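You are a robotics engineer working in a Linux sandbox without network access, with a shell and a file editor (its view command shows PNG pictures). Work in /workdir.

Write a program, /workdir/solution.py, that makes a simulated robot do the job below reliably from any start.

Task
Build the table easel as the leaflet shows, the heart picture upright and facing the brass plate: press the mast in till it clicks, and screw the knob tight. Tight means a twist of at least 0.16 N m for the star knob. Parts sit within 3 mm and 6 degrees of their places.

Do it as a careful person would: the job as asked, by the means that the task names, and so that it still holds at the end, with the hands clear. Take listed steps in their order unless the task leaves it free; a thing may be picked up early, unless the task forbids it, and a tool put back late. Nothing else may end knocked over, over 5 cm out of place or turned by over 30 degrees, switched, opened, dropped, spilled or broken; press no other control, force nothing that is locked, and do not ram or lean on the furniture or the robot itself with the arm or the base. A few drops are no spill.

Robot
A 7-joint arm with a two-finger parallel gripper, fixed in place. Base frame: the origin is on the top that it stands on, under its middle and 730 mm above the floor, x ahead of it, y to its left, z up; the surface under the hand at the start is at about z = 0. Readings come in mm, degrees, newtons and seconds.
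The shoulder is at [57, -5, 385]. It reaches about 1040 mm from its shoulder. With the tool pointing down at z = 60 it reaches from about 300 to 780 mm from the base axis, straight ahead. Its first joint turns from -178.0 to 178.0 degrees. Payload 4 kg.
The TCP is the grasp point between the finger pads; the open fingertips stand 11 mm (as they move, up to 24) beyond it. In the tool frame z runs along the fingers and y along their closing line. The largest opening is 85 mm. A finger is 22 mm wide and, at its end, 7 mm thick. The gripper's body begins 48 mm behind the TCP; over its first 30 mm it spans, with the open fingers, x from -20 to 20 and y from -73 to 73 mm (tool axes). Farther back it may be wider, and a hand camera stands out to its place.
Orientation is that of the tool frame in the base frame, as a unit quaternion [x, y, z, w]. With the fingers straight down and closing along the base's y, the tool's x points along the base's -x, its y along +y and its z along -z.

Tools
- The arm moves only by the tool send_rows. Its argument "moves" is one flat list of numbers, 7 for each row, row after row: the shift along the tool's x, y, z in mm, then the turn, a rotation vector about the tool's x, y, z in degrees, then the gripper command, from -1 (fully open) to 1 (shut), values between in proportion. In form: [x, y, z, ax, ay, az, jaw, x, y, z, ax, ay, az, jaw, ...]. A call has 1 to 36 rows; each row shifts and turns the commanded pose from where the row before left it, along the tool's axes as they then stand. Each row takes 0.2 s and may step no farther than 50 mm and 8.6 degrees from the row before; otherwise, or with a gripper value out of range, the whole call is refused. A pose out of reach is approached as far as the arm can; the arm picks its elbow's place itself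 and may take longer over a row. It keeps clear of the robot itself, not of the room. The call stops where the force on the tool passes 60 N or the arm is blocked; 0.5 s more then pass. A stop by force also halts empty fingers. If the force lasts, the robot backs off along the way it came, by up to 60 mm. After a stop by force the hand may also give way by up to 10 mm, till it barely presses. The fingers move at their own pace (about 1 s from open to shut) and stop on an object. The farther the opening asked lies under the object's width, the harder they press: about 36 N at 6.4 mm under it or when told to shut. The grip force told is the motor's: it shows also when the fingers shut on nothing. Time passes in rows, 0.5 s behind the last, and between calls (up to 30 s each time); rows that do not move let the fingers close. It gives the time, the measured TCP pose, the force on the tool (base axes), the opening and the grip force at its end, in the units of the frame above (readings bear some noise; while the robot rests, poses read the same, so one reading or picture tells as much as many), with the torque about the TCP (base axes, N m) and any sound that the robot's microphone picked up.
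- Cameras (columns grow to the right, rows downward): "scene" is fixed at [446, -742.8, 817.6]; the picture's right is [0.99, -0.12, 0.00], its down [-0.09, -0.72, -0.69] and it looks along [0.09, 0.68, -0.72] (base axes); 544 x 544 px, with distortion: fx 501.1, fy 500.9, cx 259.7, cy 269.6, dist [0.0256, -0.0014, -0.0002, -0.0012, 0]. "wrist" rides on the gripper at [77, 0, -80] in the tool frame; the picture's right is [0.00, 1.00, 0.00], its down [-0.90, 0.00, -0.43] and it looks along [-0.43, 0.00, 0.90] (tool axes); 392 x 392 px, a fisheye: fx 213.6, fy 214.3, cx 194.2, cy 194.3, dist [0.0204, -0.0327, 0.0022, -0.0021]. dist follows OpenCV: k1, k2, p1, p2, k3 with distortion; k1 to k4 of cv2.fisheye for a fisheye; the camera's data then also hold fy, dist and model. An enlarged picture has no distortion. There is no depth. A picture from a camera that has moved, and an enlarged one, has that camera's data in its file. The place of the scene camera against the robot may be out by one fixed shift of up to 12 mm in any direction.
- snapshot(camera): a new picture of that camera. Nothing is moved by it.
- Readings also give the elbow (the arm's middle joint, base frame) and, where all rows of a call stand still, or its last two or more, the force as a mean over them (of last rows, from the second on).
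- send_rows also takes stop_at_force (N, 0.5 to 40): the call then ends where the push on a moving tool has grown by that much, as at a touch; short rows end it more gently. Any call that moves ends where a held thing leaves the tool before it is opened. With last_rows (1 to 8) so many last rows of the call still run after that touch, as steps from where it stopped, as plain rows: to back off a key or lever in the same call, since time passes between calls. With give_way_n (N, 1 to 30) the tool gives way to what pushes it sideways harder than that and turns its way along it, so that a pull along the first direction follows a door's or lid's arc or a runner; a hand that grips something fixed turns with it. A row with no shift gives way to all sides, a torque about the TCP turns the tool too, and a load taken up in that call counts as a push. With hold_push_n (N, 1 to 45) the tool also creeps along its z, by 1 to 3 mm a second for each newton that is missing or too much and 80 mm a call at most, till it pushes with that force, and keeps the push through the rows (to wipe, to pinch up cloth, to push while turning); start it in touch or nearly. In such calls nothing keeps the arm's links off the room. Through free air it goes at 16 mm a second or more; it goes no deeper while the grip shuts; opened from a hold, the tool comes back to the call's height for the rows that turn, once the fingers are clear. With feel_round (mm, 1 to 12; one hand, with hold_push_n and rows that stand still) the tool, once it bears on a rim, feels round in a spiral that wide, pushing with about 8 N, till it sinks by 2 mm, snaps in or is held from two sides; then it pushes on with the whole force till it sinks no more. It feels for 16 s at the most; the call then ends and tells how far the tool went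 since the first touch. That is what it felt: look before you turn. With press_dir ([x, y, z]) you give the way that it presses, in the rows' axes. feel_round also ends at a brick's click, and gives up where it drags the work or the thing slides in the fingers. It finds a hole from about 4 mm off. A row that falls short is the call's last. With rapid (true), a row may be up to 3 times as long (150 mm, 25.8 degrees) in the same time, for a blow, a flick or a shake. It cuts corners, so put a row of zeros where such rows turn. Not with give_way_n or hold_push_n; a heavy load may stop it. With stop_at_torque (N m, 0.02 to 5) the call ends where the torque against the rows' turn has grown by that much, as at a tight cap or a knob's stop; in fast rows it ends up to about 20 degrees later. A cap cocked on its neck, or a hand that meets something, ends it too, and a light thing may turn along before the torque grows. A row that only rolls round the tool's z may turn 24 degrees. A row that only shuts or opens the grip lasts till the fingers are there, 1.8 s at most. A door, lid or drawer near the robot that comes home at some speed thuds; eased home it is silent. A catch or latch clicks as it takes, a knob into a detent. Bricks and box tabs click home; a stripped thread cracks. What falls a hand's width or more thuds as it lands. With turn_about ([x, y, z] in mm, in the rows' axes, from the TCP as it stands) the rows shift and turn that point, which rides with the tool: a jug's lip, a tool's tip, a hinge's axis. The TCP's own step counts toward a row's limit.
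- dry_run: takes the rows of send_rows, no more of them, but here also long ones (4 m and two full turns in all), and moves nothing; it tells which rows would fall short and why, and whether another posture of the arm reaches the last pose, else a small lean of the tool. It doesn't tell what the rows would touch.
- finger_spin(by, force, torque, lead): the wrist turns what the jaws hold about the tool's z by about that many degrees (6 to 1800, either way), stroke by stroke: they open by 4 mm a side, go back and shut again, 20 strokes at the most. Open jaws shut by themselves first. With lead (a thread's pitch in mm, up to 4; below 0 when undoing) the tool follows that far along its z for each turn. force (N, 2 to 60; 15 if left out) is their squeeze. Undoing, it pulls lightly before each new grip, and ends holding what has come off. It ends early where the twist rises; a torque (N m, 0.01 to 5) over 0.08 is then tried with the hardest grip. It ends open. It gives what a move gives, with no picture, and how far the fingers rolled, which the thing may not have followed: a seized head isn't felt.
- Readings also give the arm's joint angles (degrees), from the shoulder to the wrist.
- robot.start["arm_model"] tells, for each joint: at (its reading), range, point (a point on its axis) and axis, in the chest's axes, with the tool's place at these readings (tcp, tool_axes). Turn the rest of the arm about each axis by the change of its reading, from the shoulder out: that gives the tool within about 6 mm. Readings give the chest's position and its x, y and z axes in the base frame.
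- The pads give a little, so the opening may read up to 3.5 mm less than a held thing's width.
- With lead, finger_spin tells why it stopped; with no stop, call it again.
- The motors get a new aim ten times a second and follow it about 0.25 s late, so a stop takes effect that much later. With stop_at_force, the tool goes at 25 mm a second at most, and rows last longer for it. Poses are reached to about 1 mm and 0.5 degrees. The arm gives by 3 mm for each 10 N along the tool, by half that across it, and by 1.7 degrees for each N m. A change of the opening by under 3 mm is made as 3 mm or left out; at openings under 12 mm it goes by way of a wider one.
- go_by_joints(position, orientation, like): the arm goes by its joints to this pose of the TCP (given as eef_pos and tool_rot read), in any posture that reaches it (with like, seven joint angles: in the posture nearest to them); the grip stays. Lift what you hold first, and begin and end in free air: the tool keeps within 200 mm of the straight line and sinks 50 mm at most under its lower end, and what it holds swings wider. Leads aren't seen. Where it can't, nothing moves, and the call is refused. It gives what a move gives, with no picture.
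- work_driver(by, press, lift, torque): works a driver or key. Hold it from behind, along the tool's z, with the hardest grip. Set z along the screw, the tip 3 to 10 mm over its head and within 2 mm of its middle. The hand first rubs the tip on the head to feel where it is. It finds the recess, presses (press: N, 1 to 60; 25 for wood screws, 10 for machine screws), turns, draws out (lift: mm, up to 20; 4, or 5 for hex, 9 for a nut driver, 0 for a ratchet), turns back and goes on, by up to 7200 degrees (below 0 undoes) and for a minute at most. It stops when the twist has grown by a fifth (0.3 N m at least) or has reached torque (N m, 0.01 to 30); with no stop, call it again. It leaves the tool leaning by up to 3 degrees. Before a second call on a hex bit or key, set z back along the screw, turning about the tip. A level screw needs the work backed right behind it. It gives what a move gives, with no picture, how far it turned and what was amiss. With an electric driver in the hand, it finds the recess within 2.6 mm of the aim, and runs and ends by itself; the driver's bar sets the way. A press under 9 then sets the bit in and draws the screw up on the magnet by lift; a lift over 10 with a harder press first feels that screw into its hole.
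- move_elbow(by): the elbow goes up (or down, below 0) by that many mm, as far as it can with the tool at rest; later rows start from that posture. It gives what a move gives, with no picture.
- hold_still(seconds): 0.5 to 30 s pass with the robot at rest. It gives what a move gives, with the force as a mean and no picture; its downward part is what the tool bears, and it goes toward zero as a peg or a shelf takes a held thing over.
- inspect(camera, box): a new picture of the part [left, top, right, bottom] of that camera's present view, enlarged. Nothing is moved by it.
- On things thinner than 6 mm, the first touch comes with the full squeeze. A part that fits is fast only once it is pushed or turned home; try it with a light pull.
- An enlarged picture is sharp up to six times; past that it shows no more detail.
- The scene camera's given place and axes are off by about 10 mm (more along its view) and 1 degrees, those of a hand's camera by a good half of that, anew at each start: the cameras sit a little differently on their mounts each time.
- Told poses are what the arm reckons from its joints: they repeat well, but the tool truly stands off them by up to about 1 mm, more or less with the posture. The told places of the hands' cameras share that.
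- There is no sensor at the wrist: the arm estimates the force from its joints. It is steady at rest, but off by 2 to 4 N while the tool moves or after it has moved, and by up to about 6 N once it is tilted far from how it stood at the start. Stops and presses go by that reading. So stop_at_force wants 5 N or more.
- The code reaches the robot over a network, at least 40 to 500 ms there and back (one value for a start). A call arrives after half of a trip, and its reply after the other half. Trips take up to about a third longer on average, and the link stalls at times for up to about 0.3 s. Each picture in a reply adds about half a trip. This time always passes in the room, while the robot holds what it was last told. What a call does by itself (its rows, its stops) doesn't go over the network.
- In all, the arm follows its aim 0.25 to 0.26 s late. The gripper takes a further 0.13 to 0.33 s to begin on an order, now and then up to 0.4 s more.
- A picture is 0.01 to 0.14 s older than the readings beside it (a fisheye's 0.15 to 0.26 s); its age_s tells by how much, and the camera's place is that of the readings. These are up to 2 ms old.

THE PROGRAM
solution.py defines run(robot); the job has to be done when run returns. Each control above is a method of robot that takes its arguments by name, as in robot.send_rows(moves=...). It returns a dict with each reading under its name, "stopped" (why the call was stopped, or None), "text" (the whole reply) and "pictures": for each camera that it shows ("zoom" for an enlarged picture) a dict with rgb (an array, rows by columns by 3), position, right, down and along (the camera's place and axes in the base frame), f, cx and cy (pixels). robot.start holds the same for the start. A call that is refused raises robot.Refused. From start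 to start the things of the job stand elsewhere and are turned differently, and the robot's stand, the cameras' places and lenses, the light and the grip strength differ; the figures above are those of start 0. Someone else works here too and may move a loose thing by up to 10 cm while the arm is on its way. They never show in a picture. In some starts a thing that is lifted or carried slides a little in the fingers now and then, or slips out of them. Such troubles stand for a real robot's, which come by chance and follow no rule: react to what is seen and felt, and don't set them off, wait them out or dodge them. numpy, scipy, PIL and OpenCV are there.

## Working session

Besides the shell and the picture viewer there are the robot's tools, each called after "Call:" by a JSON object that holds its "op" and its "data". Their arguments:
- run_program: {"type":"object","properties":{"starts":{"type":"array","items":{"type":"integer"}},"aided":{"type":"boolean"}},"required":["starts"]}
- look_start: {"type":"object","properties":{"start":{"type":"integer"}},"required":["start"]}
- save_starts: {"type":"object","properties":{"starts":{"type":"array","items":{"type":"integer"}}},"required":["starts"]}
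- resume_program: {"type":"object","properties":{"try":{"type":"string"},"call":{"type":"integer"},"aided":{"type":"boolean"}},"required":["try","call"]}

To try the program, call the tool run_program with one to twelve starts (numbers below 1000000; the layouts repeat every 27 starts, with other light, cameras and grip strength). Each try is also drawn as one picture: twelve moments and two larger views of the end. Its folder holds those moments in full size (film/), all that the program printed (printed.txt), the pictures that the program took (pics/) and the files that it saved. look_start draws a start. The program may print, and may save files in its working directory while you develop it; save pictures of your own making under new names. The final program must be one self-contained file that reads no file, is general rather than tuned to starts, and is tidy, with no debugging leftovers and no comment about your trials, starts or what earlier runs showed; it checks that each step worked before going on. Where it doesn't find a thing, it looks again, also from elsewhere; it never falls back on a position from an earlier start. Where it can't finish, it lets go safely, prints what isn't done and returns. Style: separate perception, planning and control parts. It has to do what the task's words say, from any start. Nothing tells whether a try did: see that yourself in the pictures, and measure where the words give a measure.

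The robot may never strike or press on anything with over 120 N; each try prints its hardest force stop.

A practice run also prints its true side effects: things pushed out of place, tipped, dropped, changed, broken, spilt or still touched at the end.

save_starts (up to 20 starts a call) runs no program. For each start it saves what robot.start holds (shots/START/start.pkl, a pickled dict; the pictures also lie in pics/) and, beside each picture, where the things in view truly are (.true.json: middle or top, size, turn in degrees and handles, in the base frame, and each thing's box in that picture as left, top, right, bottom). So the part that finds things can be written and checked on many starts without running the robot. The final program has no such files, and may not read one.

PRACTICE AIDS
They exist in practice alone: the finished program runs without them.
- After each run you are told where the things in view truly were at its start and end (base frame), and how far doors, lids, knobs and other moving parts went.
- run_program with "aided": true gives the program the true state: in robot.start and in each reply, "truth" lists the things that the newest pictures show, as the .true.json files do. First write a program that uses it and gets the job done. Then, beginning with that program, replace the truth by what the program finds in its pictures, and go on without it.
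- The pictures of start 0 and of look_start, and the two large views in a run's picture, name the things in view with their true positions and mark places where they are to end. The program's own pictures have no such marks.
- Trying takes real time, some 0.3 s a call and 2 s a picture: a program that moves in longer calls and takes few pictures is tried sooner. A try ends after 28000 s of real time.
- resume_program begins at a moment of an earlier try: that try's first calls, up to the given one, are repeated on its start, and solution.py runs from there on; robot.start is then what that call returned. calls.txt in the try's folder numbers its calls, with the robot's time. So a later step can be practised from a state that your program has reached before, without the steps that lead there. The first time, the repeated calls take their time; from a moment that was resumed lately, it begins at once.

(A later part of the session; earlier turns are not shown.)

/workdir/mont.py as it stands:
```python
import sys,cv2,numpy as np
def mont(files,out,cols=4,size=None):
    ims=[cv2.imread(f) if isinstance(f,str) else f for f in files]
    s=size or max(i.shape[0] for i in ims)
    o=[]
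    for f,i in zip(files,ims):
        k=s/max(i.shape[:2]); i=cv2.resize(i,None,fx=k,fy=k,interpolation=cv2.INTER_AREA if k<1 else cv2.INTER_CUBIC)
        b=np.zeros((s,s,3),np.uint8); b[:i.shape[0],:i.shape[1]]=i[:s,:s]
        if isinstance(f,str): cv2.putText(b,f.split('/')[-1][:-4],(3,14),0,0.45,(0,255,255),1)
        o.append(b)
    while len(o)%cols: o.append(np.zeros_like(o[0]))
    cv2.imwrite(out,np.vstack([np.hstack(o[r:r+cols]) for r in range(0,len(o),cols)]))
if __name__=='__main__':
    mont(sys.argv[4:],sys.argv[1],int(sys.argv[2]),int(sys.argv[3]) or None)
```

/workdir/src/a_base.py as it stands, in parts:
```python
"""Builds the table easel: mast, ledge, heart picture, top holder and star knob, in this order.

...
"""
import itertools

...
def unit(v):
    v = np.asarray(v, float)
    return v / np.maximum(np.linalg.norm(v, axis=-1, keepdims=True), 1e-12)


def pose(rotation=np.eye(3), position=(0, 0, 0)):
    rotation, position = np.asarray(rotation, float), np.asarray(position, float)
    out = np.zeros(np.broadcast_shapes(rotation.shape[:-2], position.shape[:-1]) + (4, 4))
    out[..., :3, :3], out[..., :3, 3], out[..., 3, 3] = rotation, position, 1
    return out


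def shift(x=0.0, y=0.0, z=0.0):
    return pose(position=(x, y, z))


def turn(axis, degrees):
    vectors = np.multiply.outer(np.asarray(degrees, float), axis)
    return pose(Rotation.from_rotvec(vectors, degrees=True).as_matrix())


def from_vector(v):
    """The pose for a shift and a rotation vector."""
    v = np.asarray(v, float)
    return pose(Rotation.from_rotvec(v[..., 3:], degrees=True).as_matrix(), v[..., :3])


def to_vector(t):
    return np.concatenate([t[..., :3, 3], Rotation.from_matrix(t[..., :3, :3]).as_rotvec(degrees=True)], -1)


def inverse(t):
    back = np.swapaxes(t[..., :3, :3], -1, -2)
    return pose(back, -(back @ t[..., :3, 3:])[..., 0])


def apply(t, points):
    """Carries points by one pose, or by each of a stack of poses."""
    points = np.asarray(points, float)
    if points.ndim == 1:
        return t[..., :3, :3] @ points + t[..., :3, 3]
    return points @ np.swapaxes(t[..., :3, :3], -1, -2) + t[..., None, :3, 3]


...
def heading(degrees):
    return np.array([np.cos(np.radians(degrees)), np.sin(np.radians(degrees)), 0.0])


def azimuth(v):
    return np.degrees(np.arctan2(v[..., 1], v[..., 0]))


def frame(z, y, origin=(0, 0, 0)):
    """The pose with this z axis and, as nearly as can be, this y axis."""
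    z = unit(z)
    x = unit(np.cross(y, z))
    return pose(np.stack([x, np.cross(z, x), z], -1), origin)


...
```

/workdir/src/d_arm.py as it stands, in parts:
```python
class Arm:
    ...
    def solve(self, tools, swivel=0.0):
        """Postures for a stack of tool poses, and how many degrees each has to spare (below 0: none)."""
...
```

View /workdir/v/a.png

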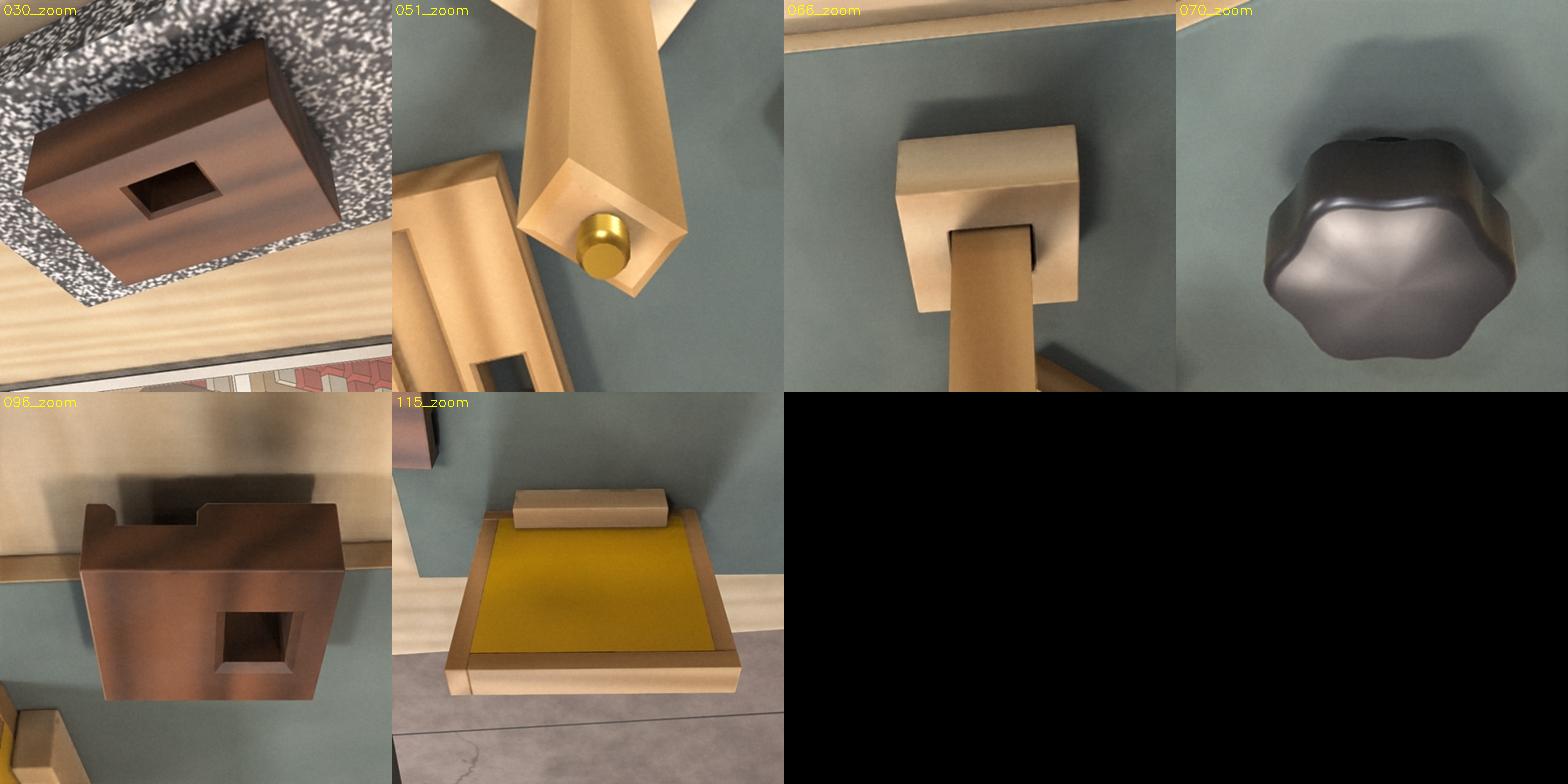

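```bash
cd /workdir; cat > src/b_shapes.py <<'E'


# ======================================================================================
# The things: each in its own frame, with z up from its underside and its front to -y.
# A box is (x0, x1, y0, y1, z0, z1).
# ======================================================================================

def loop(corners):
    corners = np.array(corners, float)
    return list(np.stack([corners, np.roll(corners, -1, 0)], 1))


def outline(x0, x1, y0, y1, z):
    return loop([(x0, y0, z), (x1, y0, z), (x1, y1, z), (x0, y1, z)])


def ring(radius, z, sides=8, lobes=0.0):
    return loop([heading(a) * (radius - lobes * np.cos(np.radians(6 * a))) + z * Z
                 for a in np.arange(sides) * 360 / sides])


def wires(box):
    low, high = outline(*box[:5]), outline(*box[:4], box[5])
    return low + high + [np.array([a[0], b[0]]) for a, b in zip(low, high)]


def mouth(x0, x1, y0, y1, z, bevel):
    """The two rims of a bevelled hole; a bevel below 0 is that of a hole in an underside."""
    b = abs(bevel)
    return outline(x0 - b, x1 + b, y0 - b, y1 + b, z) + outline(x0, x1, y0, y1, z - bevel)


def carve(box, *holes):
    """Boxes that fill what the holes leave of a box."""
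    pieces = [box]
    for hole in holes:
        whole, pieces = pieces, []
        for rest in map(list, whole):
            if any(rest[k] >= hole[k + 1] or rest[k + 1] <= hole[k] for k in (0, 2, 4)):
                pieces.append(rest)
                continue
            for k in (0, 2, 4):
                pieces += [rest[:k] + [a, b] + rest[k + 2:]
                           for a, b in ((rest[k], hole[k]), (hole[k + 1], rest[k + 1])) if a < b]
                rest[k:k + 2] = max(rest[k], hole[k]), min(rest[k + 1], hole[k + 1])
    return pieces


def skin(box, spacing, faces_only=False):
    """Points all over a box."""
    low, high = np.array(box[::2], float), np.array(box[1::2], float)
    ticks = [np.r_[0, (np.arange(n) + 0.5) / n, 1] for n in np.ceil((high - low) / spacing)]
    grid = np.stack(np.meshgrid(*ticks), -1).reshape(-1, 3)
    sides = np.isin(grid, (0, 1)).sum(1)
    return low + (high - low) * grid[sides == 1 if faces_only else sides >= 1]


def behind(boxes, eye, points):
    """Which of the points the boxes hide from the eye."""
    ray = (points - eye)[:, None] + 1e-9
    a, b = (boxes[:, ::2] + 0.3 - eye) / ray, (boxes[:, 1::2] - 0.3 - eye) / ray
    enter, leave = np.minimum(a, b).max(2), np.maximum(a, b).min(2)
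    return ((enter < leave) & (enter < 1) & (leave > 0)).any(1)


def along(edges, spacing):
    """Evenly spread points on edges, with the edges' directions."""
    spans = edges[:, 1] - edges[:, 0]
    lengths = np.linalg.norm(spans, axis=1)
    ends = np.cumsum(lengths / spacing)
    at = np.arange(0.5, ends[-1])
    k = np.searchsorted(ends, at)
    return edges[k, 1] - spans[k] * ((ends[k] - at) / (lengths / spacing)[k])[:, None], unit(spans[k])


class Shape:
    """A rigid form: the boxes that it fills, its edges, and its colours as (material, box) pairs."""

    def __init__(self, name, boxes, edges=(), paint=()):
        self.name, self.boxes, self.edges, self.paint = name, np.array(boxes, float), list(edges), list(paint)
        self.low, self.high = self.boxes[:, ::2].min(0), self.boxes[:, 1::2].max(0)
        self.middle, self.radius = (self.low + self.high) / 2, np.linalg.norm(self.high - self.low) / 2
        self.corners = np.array(list(itertools.product(*zip(self.low, self.high))))

    def joined(self, other):
        return Shape(self.name, [*self.boxes, *other.boxes], self.edges + other.edges, self.paint + other.paint)

    @functools.cached_property
    def points(self):
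        return np.unique(np.vstack([skin(box, 12) for box in self.boxes]).round(), axis=0)

    @functools.cached_property
    def marks(self):
        """A sparse likeness: points on edges, their directions, coloured spots and their materials."""
        edges = np.array(self.edges)
        points, directions = along(edges, np.linalg.norm(edges[:, 1] - edges[:, 0], axis=1).sum() / 140)
        spots, materials = [], []
        for material in dict.fromkeys(m for m, _ in self.paint):
            some = np.vstack([skin(box, self.radius / 6, True) for m, box in self.paint if m == material])
            some = some[np.any([~behind(self.boxes, self.middle + 2000 * d, some) for d in (X, -X, Y, -Y, Z, -Z)], 0)]
            spots += list(np.random.default_rng(0).permutation(some)[:24])
            materials += [list(MATERIALS).index(material)] * (len(spots) - len(materials))
        return points, directions, np.array(spots), np.array(materials)

    @functools.cached_property
    def sight(self):
        """Which marks show, by the elevation and the azimuth of the eye in steps of 10 degrees."""
        points = np.vstack([self.marks[0], self.marks[2]])
        eyes = [[turn(Z, a)[:3, :3] @ turn(Y, -e)[:3, 0] for a in range(-175, 180, 10)] for e in range(-85, 90, 10)]
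        return np.array([[~behind(self.boxes, self.middle + 9 * self.radius * e, points) for e in row] for row in eyes])


class Thing:
    """A shape at a pose."""

    def __init__(self, shape, at):
        self.shape, self.pose = shape, at

    @property
    def middle(self):
        return apply(self.pose, self.shape.middle)

    @property
    def corners(self):
        return apply(self.pose, self.shape.corners)

    def hides(self, eye, points):
        back = inverse(self.pose)
        return behind(self.shape.boxes, apply(back, eye), apply(back, points))

    def distance(self, points):
        """How far the nearest of the points is from the thing, if that is under 50 mm."""
        points = points[np.linalg.norm(points - self.middle, axis=1) < self.shape.radius + 50]
        local, boxes = apply(inverse(self.pose), points)[:, None], self.shape.boxes
        out = np.maximum(boxes[:, ::2] - local, local - boxes[:, 1::2])
        return (np.linalg.norm(np.maximum(out, 0), axis=2) + np.minimum(out.max(2), 0)).min(initial=50)


def block(name, material, box):
    return Shape(name, [box], wires(box), [(material, box)])


def foot_shape():
    slab, top, plate = (-89.6, 89.6, -59.6, 59.6, 0, 26), (-40, 40, -18, 40, 26, 52), (-30, 30, -50, -34, 25, 26.8)
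    wood = carve(top, (-12.3, 12.3, 11.7, 28.3, 30, 52))
    edges = wires(slab) + wires(top) + outline(*plate[:4], 26.7) + mouth(-11.3, 11.3, 12.7, 27.3, 52, 1.5)
    paint = [("walnut", box) for box in wood] + [("granite", slab), ("yellow", plate)]
    return Shape("foot", [slab, plate] + wood, edges, paint)


def mast_shape():
    body = (-11, 11, -7, 7, 0, 162)
    edges = wires(body) + outline(-9, 9, -5, 5, 164) + ring(3.3, 172)
    return Shape("mast", [body, (-9, 9, -5, 5, 161, 164), (-3, 3, -3, 3, 163, 172)], edges, [("beech", body)])


def ledge_shape():
    body = (-70, 70, -26.4, 26.4, 0, 18)
    wood = carve(body, (-12.4, 12.4, 2.1, 18.9, 0, 18), (-60, 60, -21, -2.2, 12, 18))
    edges = (wires(body) + mouth(-11.4, 11.4, 3.1, 17.9, 18, 1.5) + mouth(-11.4, 11.4, 3.1, 17.9, 0, -1.5)
             + mouth(-59.2, 59.2, -20.1, -3.1, 18, 1.5) + outline(-59.2, 59.2, -20.1, -3.1, 12))
    return Shape("ledge", wood, edges, [("beech", box) for box in wood])


def picture_shape():
    body = (-58.5, 58.5, -8, 8, 0, 117)
    edges = wires(body)
    for y in (-8, 8):
        edges += loop([(-49.5, y, 9), (49.5, y, 9), (49.5, y, 108), (-49.5, y, 108)])
    paint = [("beech", box) for box in carve(body, (-49.5, 49.5, -8, 8, 9, 108))] + [("yellow", (-49, 49, 7, 8, 9, 108))]
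    for row, keys in enumerate((".#.#.", "#####", "#####", ".###.", "..#..")):
        for column, key in enumerate(keys):
            x, z = 19.8 * (column - 2), 58.5 + 19.8 * (2 - row)
            paint.append(("red" if key == "#" else "white", (x - 1, x + 1, -8, -7, z - 1, z + 1)))
    return Shape("picture", [body], edges, paint)


def holder_shape():
    wood = carve((-28, 28, -26.5, 26.5, 0, 18), (-12.6, 12.6, 1.9, 19.1, 0, 18), (-28, 28, -21, -2.2, 0, 6))
    side = [(-26.5, 18), (-26.5, 0), (-22.1, 0), (-20.1, 2), (-20.1, 6), (-3.1, 6), (-3.1, 2), (-1.1, 0),
            (26.5, 0), (26.5, 18)]
    edges = loop([(-28, *p) for p in side]) + loop([(28, *p) for p in side])
    edges += [np.array([(-28, *p), (28, *p)]) for p in side]
    edges += mouth(-11.4, 11.4, 3.1, 17.9, 18, 2) + mouth(-11.4, 11.4, 3.1, 17.9, 0, -2)
    return Shape("top holder", wood, edges, [("walnut", box) for box in wood])


def knob_shape():
    star = [(-x, x, -y, y, 8, 21) for x, y in ((13.5, 8), (9, 11), (3, 15))]
    edges = ring(15, 8, 24, 1.1) + ring(15, 19.5, 24, 1.1)
    return Shape("star knob", star + [(-6.5, 6.5, -6.5, 6.5, 0, 9)], edges, [("black", box) for box in star])


def leaflet_shape():
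    """The card lies in the frame's xy plane; steps below it enclose its prop."""
    card = (-210, 210, 0, 297, -2, 0)
    prop = [(-209, 209, 0.5 * d, 297 - 1.2 * d, -d - 44, -d) for d in (1, 44, 87, 130)]
    return Shape("leaflet", [card] + prop, outline(*card[:4], 0), [("white", card)])


@functools.lru_cache(None)
def hand_shape(opening):
    """The gripper with its cameras, in the tool's frame."""
    pad = opening / 2
    tip = fingertip(opening)
    finger = [(-11, 11, pad, pad + 7, tip - 38, tip), (-8.5, 8.5, pad + 6, pad + 14, tip - 40, tip - 4),
              (-15, 15, pad + 2, pad + 27, tip - 52, tip - 34), (-20, 20, 0.72 * pad + 1, pad + 32, -49, tip - 42)]
    body = [(-20, 20, -75, 75, -98, -48), (-32, 32, -42, 42, -107, -70), (-42, 42, -42, 42, -200, -106),
            (-57, -32, -18, 18, -125, -86), (62, 100, -15, 15, -121, -87), (34, 81, -48, 48, -173, -142)]
    return Shape("hand", finger + [(x0, x1, -y1, -y0, z0, z1) for x0, x1, y0, y1, z0, z1 in finger] + body)


def fingertip(opening):
    """How far the fingers reach beyond the TCP; they swing on links 57 mm long."""
    return np.sqrt(57.15 ** 2 - (opening / 2 - 5.6) ** 2) - 33.15


# The ranges of log(red / green), of log(green / blue) and of log(brightness / brightness of the picture).
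MATERIALS = {
    "beech": ((0.13, 0.50), (0.30, 1.00), (-1.2, 1.0)),
    "walnut": ((0.25, 0.70), (0.10, 0.60), (-2.0, 0.1)),
    "granite": ((-0.15, 0.15), (-0.10, 0.15), (-1.5, 0.3)),
    "yellow": ((0.00, 0.45), (0.60, 3.00), (-1.2, 1.0)),
    "red": ((0.60, 3.00), (-0.30, 0.40), (-2.0, 0.3)),
    "white": ((-0.10, 0.15), (-0.08, 0.15), (-0.4, 1.5)),
    "black": ((-0.10, 0.20), (-0.15, 0.15), (-3.0, -0.7)),
    "felt": ((-0.30, 0.00), (-0.05, 0.25), (-1.5, 0.3)),
}

FOOT, MAST, LEDGE, PICTURE, HOLDER, KNOB = (
    make() for make in (foot_shape, mast_shape, ledge_shape, picture_shape, holder_shape, knob_shape))
LEAFLET, LEAFLET_LEAN = leaflet_shape(), turn(X, 63.2)
MAT = Shape("mat", [(-125, 125, -120, 120, 0, 9)], outline(-125, 125, -120, 120, 9), [("felt", (-125, 125, -120, 120, 8, 9))])
RACKS = {MAST: block("stand", "beech", (-25, 25, -20, 20, 0, 24)),
         PICTURE: block("rails", "beech", (-40, 40, 8.9, 21, 0, 20)).joined(block("", "beech", (-40, 40, -21, -8.9, 0, 20)))}
PEDESTAL = Thing(Shape("pedestal", [(-125, 125, -150, 235, 0, 105), (-110, -20, 120, 215, 0, 900),
                                    (0, 120, -60, 60, 0, 440)]), np.eye(4))
E
sed -i 's/^import itertools/import functools\nimport itertools/' src/a_base.py
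cat > src/c_vision.py <<'E'


# ======================================================================================
# Perception
# ======================================================================================

def blur(image, sigma):
    return cv2.GaussianBlur(image, (0, 0), sigma)


def lookup(image, pixels):
    pixels = np.asarray(pixels, np.float32)
    return cv2.remap(image, pixels[..., 0], pixels[..., 1], cv2.INTER_LINEAR, borderMode=cv2.BORDER_REPLICATE)


class View:
    """An enlarged picture of the wrist camera; what the covers hide in it is not looked at."""

    def __init__(self, picture, mount_error, covers):
        self.rgb = picture["rgb"].astype(np.float32)
        self.size = len(self.rgb)
        self.lens = np.array([[picture["f"], 0, picture["cx"]], [0, picture["f"], picture["cy"]], [0, 0, 1]])
        self.told = pose(np.c_[picture["right"], picture["down"], picture["along"]], picture["position"])
        self.pose, self.covers = self.told @ mount_error, []
        red, green, blue = np.moveaxis(blur(self.rgb, 0.7), 2, 0)
        self.tone = np.dstack([(red + green + blue) / 3, 1.5 * (red - green), 1.5 * (green - blue)])
        self.open = np.pad(np.ones((self.size - 6, self.size - 6), np.float32), 3)
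        self.fields = {}
        for thing in covers:
            self.cover(thing)

    def cover(self, thing):
        self.covers.append(thing)
        self.fields.clear()
        for box in thing.shape.boxes:
            points = apply(inverse(self.pose) @ thing.pose, skin(box, 25))
            points = points[points[:, 2] > 15] @ self.lens.T
            if len(points):
                cv2.fillConvexPoly(self.open, cv2.convexHull((points[:, :2] / points[:, 2:]).astype(np.int32)), 0)

    def project(self, points):
        """The pixels of points, and how many pixels a millimetre spans there."""
        p = apply(inverse(self.pose), points) @ self.lens.T
        depth = np.maximum(p[..., 2], 1)
        return p[..., :2] / depth[..., None], self.lens[0, 0] / depth

    def shows(self, points, margin=0.0):
        pixels, scale = self.project(points)
        return np.abs(pixels - self.size / 2).max(-1) < self.size / 2 + margin * np.minimum(scale, 5)

    @functools.cached_property
    def colours(self):
        red, green, blue = np.moveaxis(np.log(blur(self.rgb, 1.2) + 12), 2, 0)
        bright = (red + green + blue) / 3
        return np.dstack([red - green, green - blue, bright - np.percentile(bright, 85)])

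    @functools.cached_property
    def likeness(self):
        """How much each pixel looks like each material."""
        ranges = np.array(list(MATERIALS.values()), np.float32)[:, None, None]
        inside = np.minimum(self.colours - ranges[..., 0], ranges[..., 1] - self.colours) / np.float32([0.08, 0.1, 0.4])
        return np.clip(1 + inside, 0, 1).prod(-1)

    def field(self, scale):
        """The way that edges run (as a doubled angle) within about so many pixels, and whether a pixel counts."""
        level = int(np.clip(round(2 * np.log2(scale)), 0, 10))
        if level not in self.fields:
            scale = 2 ** (level / 2)
            tone = blur(self.tone, 0.2 + scale / 8)
            dy, dx = np.gradient(tone, axis=(0, 1)) / (tone[..., :1] + 30)
            xx, yy, xy = (dx * dx).sum(2), (dy * dy).sum(2), (dx * dy).sum(2)
            way = np.dstack([yy - xx, -2 * xy]) * (self.open / (xx + yy + FAINT ** 2))[..., None]
            way = (blur(way, scale) - 0.7 * blur(way, 3 * scale)) * (1 + 0.8 * scale)
            way /= np.sqrt(0.5 + (way ** 2).sum(2, keepdims=True))
            self.fields[level] = np.dstack([way, self.open]).astype(np.float32)
        return self.fields[level]

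    def rate(self, shape, poses, slack, shown=True):
        """For a stack of poses: the evidence of edges within the slack, that of colours, and the share in sight."""
        points, directions, spots, materials = shape.marks
        n, local = len(points), inverse(self.pose) @ poses
        eye = unit(inverse(local)[:, :3, 3] - shape.middle)
        facing = shape.sight[(np.degrees(np.arcsin(eye[:, 2])) / 10.01 + 9).astype(int), (azimuth(eye) / 10.01 + 18).astype(int)]
        m = (self.lens @ local[:, :3]).astype(np.float32).swapaxes(0, 1).reshape(-1, 4)
        u, v, depth = (m[:, :3] @ np.float32(np.vstack([points, spots]).T) + m[:, 3:]).reshape(3, len(poses), -1)
        depth = np.maximum(depth, 1)
        u, v = u / depth, v / depth
        du, dv, dz = (m[:, :3] @ np.float32(directions.T)).reshape(3, len(poses), -1)
        du, dv = du - u[:, :n] * dz, dv - v[:, :n] * dz
        length = np.sqrt(du * du + dv * dv) + 1e-3
        field = cv2.remap(self.field(slack * self.lens[0, 0] / depth[:, 0].mean()), u, v, cv2.INTER_LINEAR)
        counted = facing * shown * field[..., 2]
        edge = (counted[:, :n] * (field[:, :n, 0] * (du * du - dv * dv) + field[:, :n, 1] * 2 * du * dv) / length).sum(1)
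        whole = (facing[:, :n] * length).sum(1) + 1
        share = (counted[:, :n] * length).sum(1) / whole
        rows, columns = (np.clip(w[:, n:], 0, self.size - 1).astype(int) for w in (v, u))
        colour = (self.likeness[materials, rows, columns] * counted[:, n:]).sum(1) / (counted[:, n:].sum(1) + 0.5)
        return np.array([edge / whole, colour * share, share])


FAINT = 0.03


def hidden(view, things, points):
    return np.any([thing.hides(view.pose[:3, 3], points) for thing in things], 0)


def find_edges(view, pixels, normals, slack):
    """How far along the normals the picture's edges lie from these pixels, and how clear they are."""
    reach = np.ceil(2.5 * slack) + 1
    across = np.arange(-reach, reach + 0.1, 0.5)
    grid = pixels[:, None, None] + across[:, None, None] * normals[:, None, None]
    grid = grid + np.arange(-4, 5)[:, None] * (normals @ [[0, 1], [-1, 0]])[:, None, None]
    profile = lookup(view.tone, grid.reshape(len(pixels), -1, 2)).reshape(len(pixels), len(across), -1, 3).mean(2)
    steep = 2 * np.linalg.norm(np.gradient(profile, axis=1), axis=2) / (profile[..., :1].mean(1) + 30)
    peaks = (steep[:, 1:-1] >= steep[:, :-2]) & (steep[:, 1:-1] > steep[:, 2:])
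    k = np.argmax(peaks * np.sqrt(steep[:, 1:-1]) * np.exp(-0.5 * (across[1:-1] / slack) ** 2), 1)
    rows = np.arange(len(pixels))
    a, b, c = (steep[rows, k + j] for j in range(3))
    offsets = across[k + 1] + 0.25 * np.clip((a - c) / np.minimum(a - 2 * b + c, -1e-9), -1, 1)
    return offsets, np.minimum(b / FAINT, 1) * peaks[rows, k]


def fit(views, things, others, spread, start=None, slacks=(3, 2, 1.5, 1.2, 1)):
    """Lays the edges of things that move as one onto those in the views.

    The first thing is believed to be at its pose within the spread (mm and degrees, about its middle).
    Returns its best pose and how firmly the views hold that (as an inverse covariance).
    """
    centre = shift(*things[0].shape.middle)
    believed = things[0].pose @ centre
    now = believed if start is None else start @ centre
    members = [(thing.shape, inverse(believed) @ thing.pose) for thing in things]
    edges = np.vstack([apply(at, np.array(shape.edges)) for shape, at in members])
    prior, firmness = np.diag(1 / np.square(spread)), np.zeros((6, 6))
    for slack in slacks:
        slopes, misses, weights = [np.zeros((0, 6))], [[]], [[]]
        for view in views:
            points, directions = along(edges, 8 / view.project(now[:3, 3])[1].clip(0.2, 8))
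            pixels, scale = view.project(apply(now, points))
            tangents = view.project(apply(now, points + directions))[0] - pixels
            keep = (lookup(view.open, pixels[None])[0] > 0.9) & (np.linalg.norm(tangents, axis=1) > 0.2 * scale)
            keep &= ~hidden(view, others + [Thing(shape, now @ at) for shape, at in members], apply(now, points))
            if keep.any():
                points, pixels, normals = points[keep], pixels[keep], unit(tangents[keep]) @ [[0, 1], [-1, 0]]
                moves = [view.project(apply(now, points + 0.01 * axis))[0] - pixels for axis in (X, Y, Z)]
                pull = 100 * np.einsum("kij,ij->ik", moves, normals)
                offsets, clear = find_edges(view, pixels, normals, slack)
                slopes.append(np.c_[pull, np.radians(np.cross(points, pull))])
                misses.append(offsets)
                weights.append(clear ** 2 / (slack ** 2 + (0.2 * scale[keep]) ** 2))
        slopes, misses, weights = np.vstack(slopes), np.concatenate(misses), np.concatenate(weights)
        step, drift = np.zeros(6), to_vector(inverse(believed) @ now)
        for _ in range(4):
            weighted = slopes.T * weights / (1 + ((misses - slopes @ step) / (0.6 * slack)) ** 2)
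            firmness = weighted @ slopes
            step = np.linalg.solve(firmness + prior, weighted @ misses - prior @ drift)
        now = now @ from_vector(step)
    return now @ inverse(centre), firmness


def score(views, shape, poses, slack, others=()):
    """How well the views show the shape at each of a stack of poses: from about 0 to 1.

    What the others hide is reckoned for the first pose.
    """
    sums, middles = np.zeros((3, len(poses))), apply(poses, shape.middle)
    for view in views:
        shown = ~hidden(view, others, apply(poses[0], np.vstack(shape.marks[::2])))
        near = np.flatnonzero(view.shows(middles, shape.radius / 2))
        for k in range(0, len(near), 1500):
            sums[:, near[k:k + 1500]] += view.rate(shape, poses[near[k:k + 1500]], slack, shown)
    edge, colour = sums[:2] / (sums[2] + 0.15)
    return edge * (0.3 + 0.7 * colour)


def distinct(shape, poses, scores, apart, count):
    """The indices of the best poses that differ by more than a distance."""
    order = np.argsort(-scores)[:3000]
    corners, chosen = apply(poses[order], shape.corners[[0, 3, 5]]), []
    while len(order) and len(chosen) < count:
        chosen.append(order[0])
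        keep = np.linalg.norm(corners - corners[0], axis=2).max(1) > apart
        order, corners = order[keep], corners[keep]
    return chosen


def climb(views, shape, seeds, spread, slack, others=()):
    """Improves poses by random steps (about the shape's middle) that shrink from the spread on."""
    random, centre = np.random.default_rng(0), shift(*shape.middle)
    finest = 1.2 / max(view.project(apply(seeds[0], shape.middle))[1].clip(0.2, 8) for view in views)
    size = 1.0
    while True:
        steps = random.normal(size=(max(40, 500 // len(seeds)), 6)) * spread * size
        steps[0] = 0
        tries = seeds[:, None] @ centre @ from_vector(steps) @ inverse(centre)
        scores = score(views, shape, tries.reshape(-1, 4, 4), max(slack * size, finest), others).reshape(len(seeds), -1)
        seeds, scores = tries[np.arange(len(seeds)), scores.argmax(1)], scores.max(1)
        seeds = seeds[distinct(shape, seeds, scores, slack, max(4, int(0.7 * len(seeds))))]
        size *= 0.75
        if slack * size < 0.6 * finest:
            return seeds
E
cat > lib.py <<'E'
import glob,pickle,sys,time
for f in sorted(glob.glob('/workdir/src/[a-y]_*.py')): exec(compile(open(f).read(),f,'exec'))
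from mont import mont
np.set_printoptions(precision=2,suppress=True,linewidth=170)
NAMES={'easel foot':FOOT,'easel mast':MAST,'easel ledge':LEDGE,'heart picture':PICTURE,'top holder':HOLDER,'star knob':KNOB}
def truepose(t):
    n=t['name']; T=shift(*t['centre'])@turn(Z,t['yaw'])
    if 'leaflet' in n: return T@shift(0,-96,-t['centre'][2])@LEAFLET_LEAN
    if 'board' in n: return T@shift(0,0,-t['centre'][2])
    return T@shift(*-NAMES[n].middle)
def draw(view,things,k=1.0,others=(),col=(0,255,0)):
    im=cv2.resize((255*(view.rgb[:,:,::-1]/255.)**.8*(0.5+0.5*view.open[...,None])).astype('u1'),None,fx=k,fy=k,interpolation=cv2.INTER_CUBIC)
    for t in things:
        if not t.shape.edges: continue
        P=apply(t.pose,along(np.array(t.shape.edges),4/view.project(t.middle)[1].clip(.2,8))[0]); P=P[~hidden(view,list(things)+list(others),P)]
        for p in view.project(P)[0]:
            if np.abs(p).max()<2000: cv2.circle(im,tuple(np.round(((p+.5)*k-.5)*16).astype(int)),8,col,-1,cv2.LINE_AA,4)
    return im
E
cat > t.py <<'E'
from lib import *
ims=[];col={m:[] for m in MATERIALS}; out={}
for s in (2,3,5,9,13,14,15,21,22,24,34,39):
    log,th,mount=pickle.load(open(f'runs/010_start{s}/views.pkl','rb'))
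    for tag,c,tool,w,q in log:
        if tag in('wide','tile'): continue
        n='easel foot' if tag=='cal' else tag; sh=NAMES[n]; T=truepose(th[n])
        v=View(c,np.eye(4),[Thing(hand_shape(85),tool)])
        S=sh.joined(RACKS[sh]) if sh in RACKS else sh
        t0=time.time()
        seeds=climb([v],S,T[None],np.array([6,6,4,1,1,1])*([1,1,1,6,6,3] if th[n]['tilt'] else 1),7)
        P,H=fit([v],[Thing(S,T)],[],[10,10,10]+([10,10,3] if th[n]['tilt'] else [1,1,1]),seeds[0])
        sc=v.rate(S,P[None],0.1)[:,0]
        out[s,tag,len(out)]=(P,sc)
        if s in (2,22,34) and tag!='cal': ims.append(draw(v,[Thing(S,P)],1))
        if s in (2,22): print(s,tag,to_vector(inverse(T)@P),sc,round(time.time()-t0,2))
        if sc[2]>.5:
            pts=apply(P,S.marks[2]); ok=~hidden(v,[Thing(S,P)],pts)&v.shows(pts); px=v.project(pts)[0]; ok&=lookup(v.open,px[None])[0]>.9
            for m,f in zip(S.marks[3][ok],lookup(v.colours,px[None])[0][ok]): col[list(MATERIALS)[m]].append(f)
mont(ims,'v/a.png',6,300)
for m,f in col.items():
    if f: print(m,len(f),*np.percentile(f,[5,25,50,75,95],axis=0).T)
E
export OMP_NUM_THREADS=1 OPENBLAS_NUM_THREADS=1; python3 t.py
```

```text
2 easel foot [ 1.3   7.48  7.63  0.02  0.3  -0.53] [0.49 0.48 1.  ] 0.45
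2 easel mast [17.29 13.82 -8.08  0.18 -0.22  0.  ] [0.   0.   0.11] 0.28
2 easel ledge [ 3.39  5.76  6.41  0.3  -0.18 -0.12] [0.65 0.71 0.98] 0.44
2 heart picture [  1.43 -10.35   8.63  -0.35  -0.26  -0.25] [0.69 0.98 1.  ] 0.35
2 top holder [11.54 -3.5   6.15 -6.73 -8.57 -1.29] [0.65 0.62 1.  ] 0.39
2 star knob [ 1.12  4.3   1.98  0.28  0.29 -0.02] [0.32 0.36 0.51] 0.32
2 cal [ 1.93  8.68  1.44  0.8  -0.32 -0.78] [0.44 0.66 0.82] 0.27
2 cal [-9.    0.38  4.62 -0.2   0.79 -0.86] [0.4  0.33 0.8 ] 0.32
2 cal [ 3.49 -3.86  6.91 -0.32 -0.64 -0.89] [0.47 0.29 0.85] 0.27
22 easel foot [-2.89  8.58  2.82  0.53  0.3  -0.52] [0.57 0.47 1.  ] 0.27
22 easel mast [-5.75  7.27  8.08  0.21  0.98 -0.35] [0.62 0.7  1.  ] 0.29
22 easel ledge [-9.14 -5.04  7.55 16.11  0.49 -0.37] [0.5  0.92 1.  ] 0.23
22 heart picture [-4.09  0.4  -1.35  0.58 -0.94  0.56] [0.17 0.21 0.51] 0.34
22 top holder [ 1.48 -6.09 -3.03  0.03 -0.2  -0.5 ] [0.61 0.61 1.  ] 0.25
22 star knob [ 2.    9.57  4.45 -0.34 -0.33 -0.15] [0.62 0.91 1.  ] 0.29
22 cal [-1.3   6.04  0.64  0.68  0.47  0.11] [0.43 0.5  0.8 ] 0.3
22 cal [-4.11 -2.44  1.37 -0.65  0.55 -0.1 ] [0.46 0.49 0.86] 0.3
22 cal [ 4.5   0.75  2.23 -0.03 -0.73 -0.37] [0.43 0.46 0.87] 0.26
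beech 215 [0.12 0.22 0.26 0.31 0.36] [0.26 0.36 0.43 0.47 0.54] [-0.61 -0.49 -0.39 -0.2   0.  ]
walnut 542 [0.15 0.23 0.28 0.34 0.42] [0.1  0.15 0.2  0.25 0.34] [-1.66 -1.09 -0.77 -0.58 -0.42]
granite 283 [-0.02  0.03  0.06  0.08  0.16] [-0.01  0.04  0.06  0.09  0.18] [-0.75 -0.41 -0.19 -0.05  0.07]
yellow 846 [0.   0.09 0.18 0.27 0.34] [0.1  0.33 0.49 0.96 1.48] [-0.69 -0.53 -0.31 -0.16  0.09]
red 7 [0.07 0.08 0.29 0.39 0.53] [0.09 0.11 0.11 0.12 0.12] [-0.82 -0.82 -0.43 -0.21 -0.05]
white 4 [0.03 0.04 0.06 0.11 0.17] [0.1  0.1  0.11 0.11 0.12] [-0.16 -0.15 -0.02  0.13  0.2 ]
black 120 [-0.04  0.01  0.04  0.07  0.29] [-0.05 -0.01  0.03  0.06  0.48] [-1.28 -1.12 -0.95 -0.7  -0.33]
```

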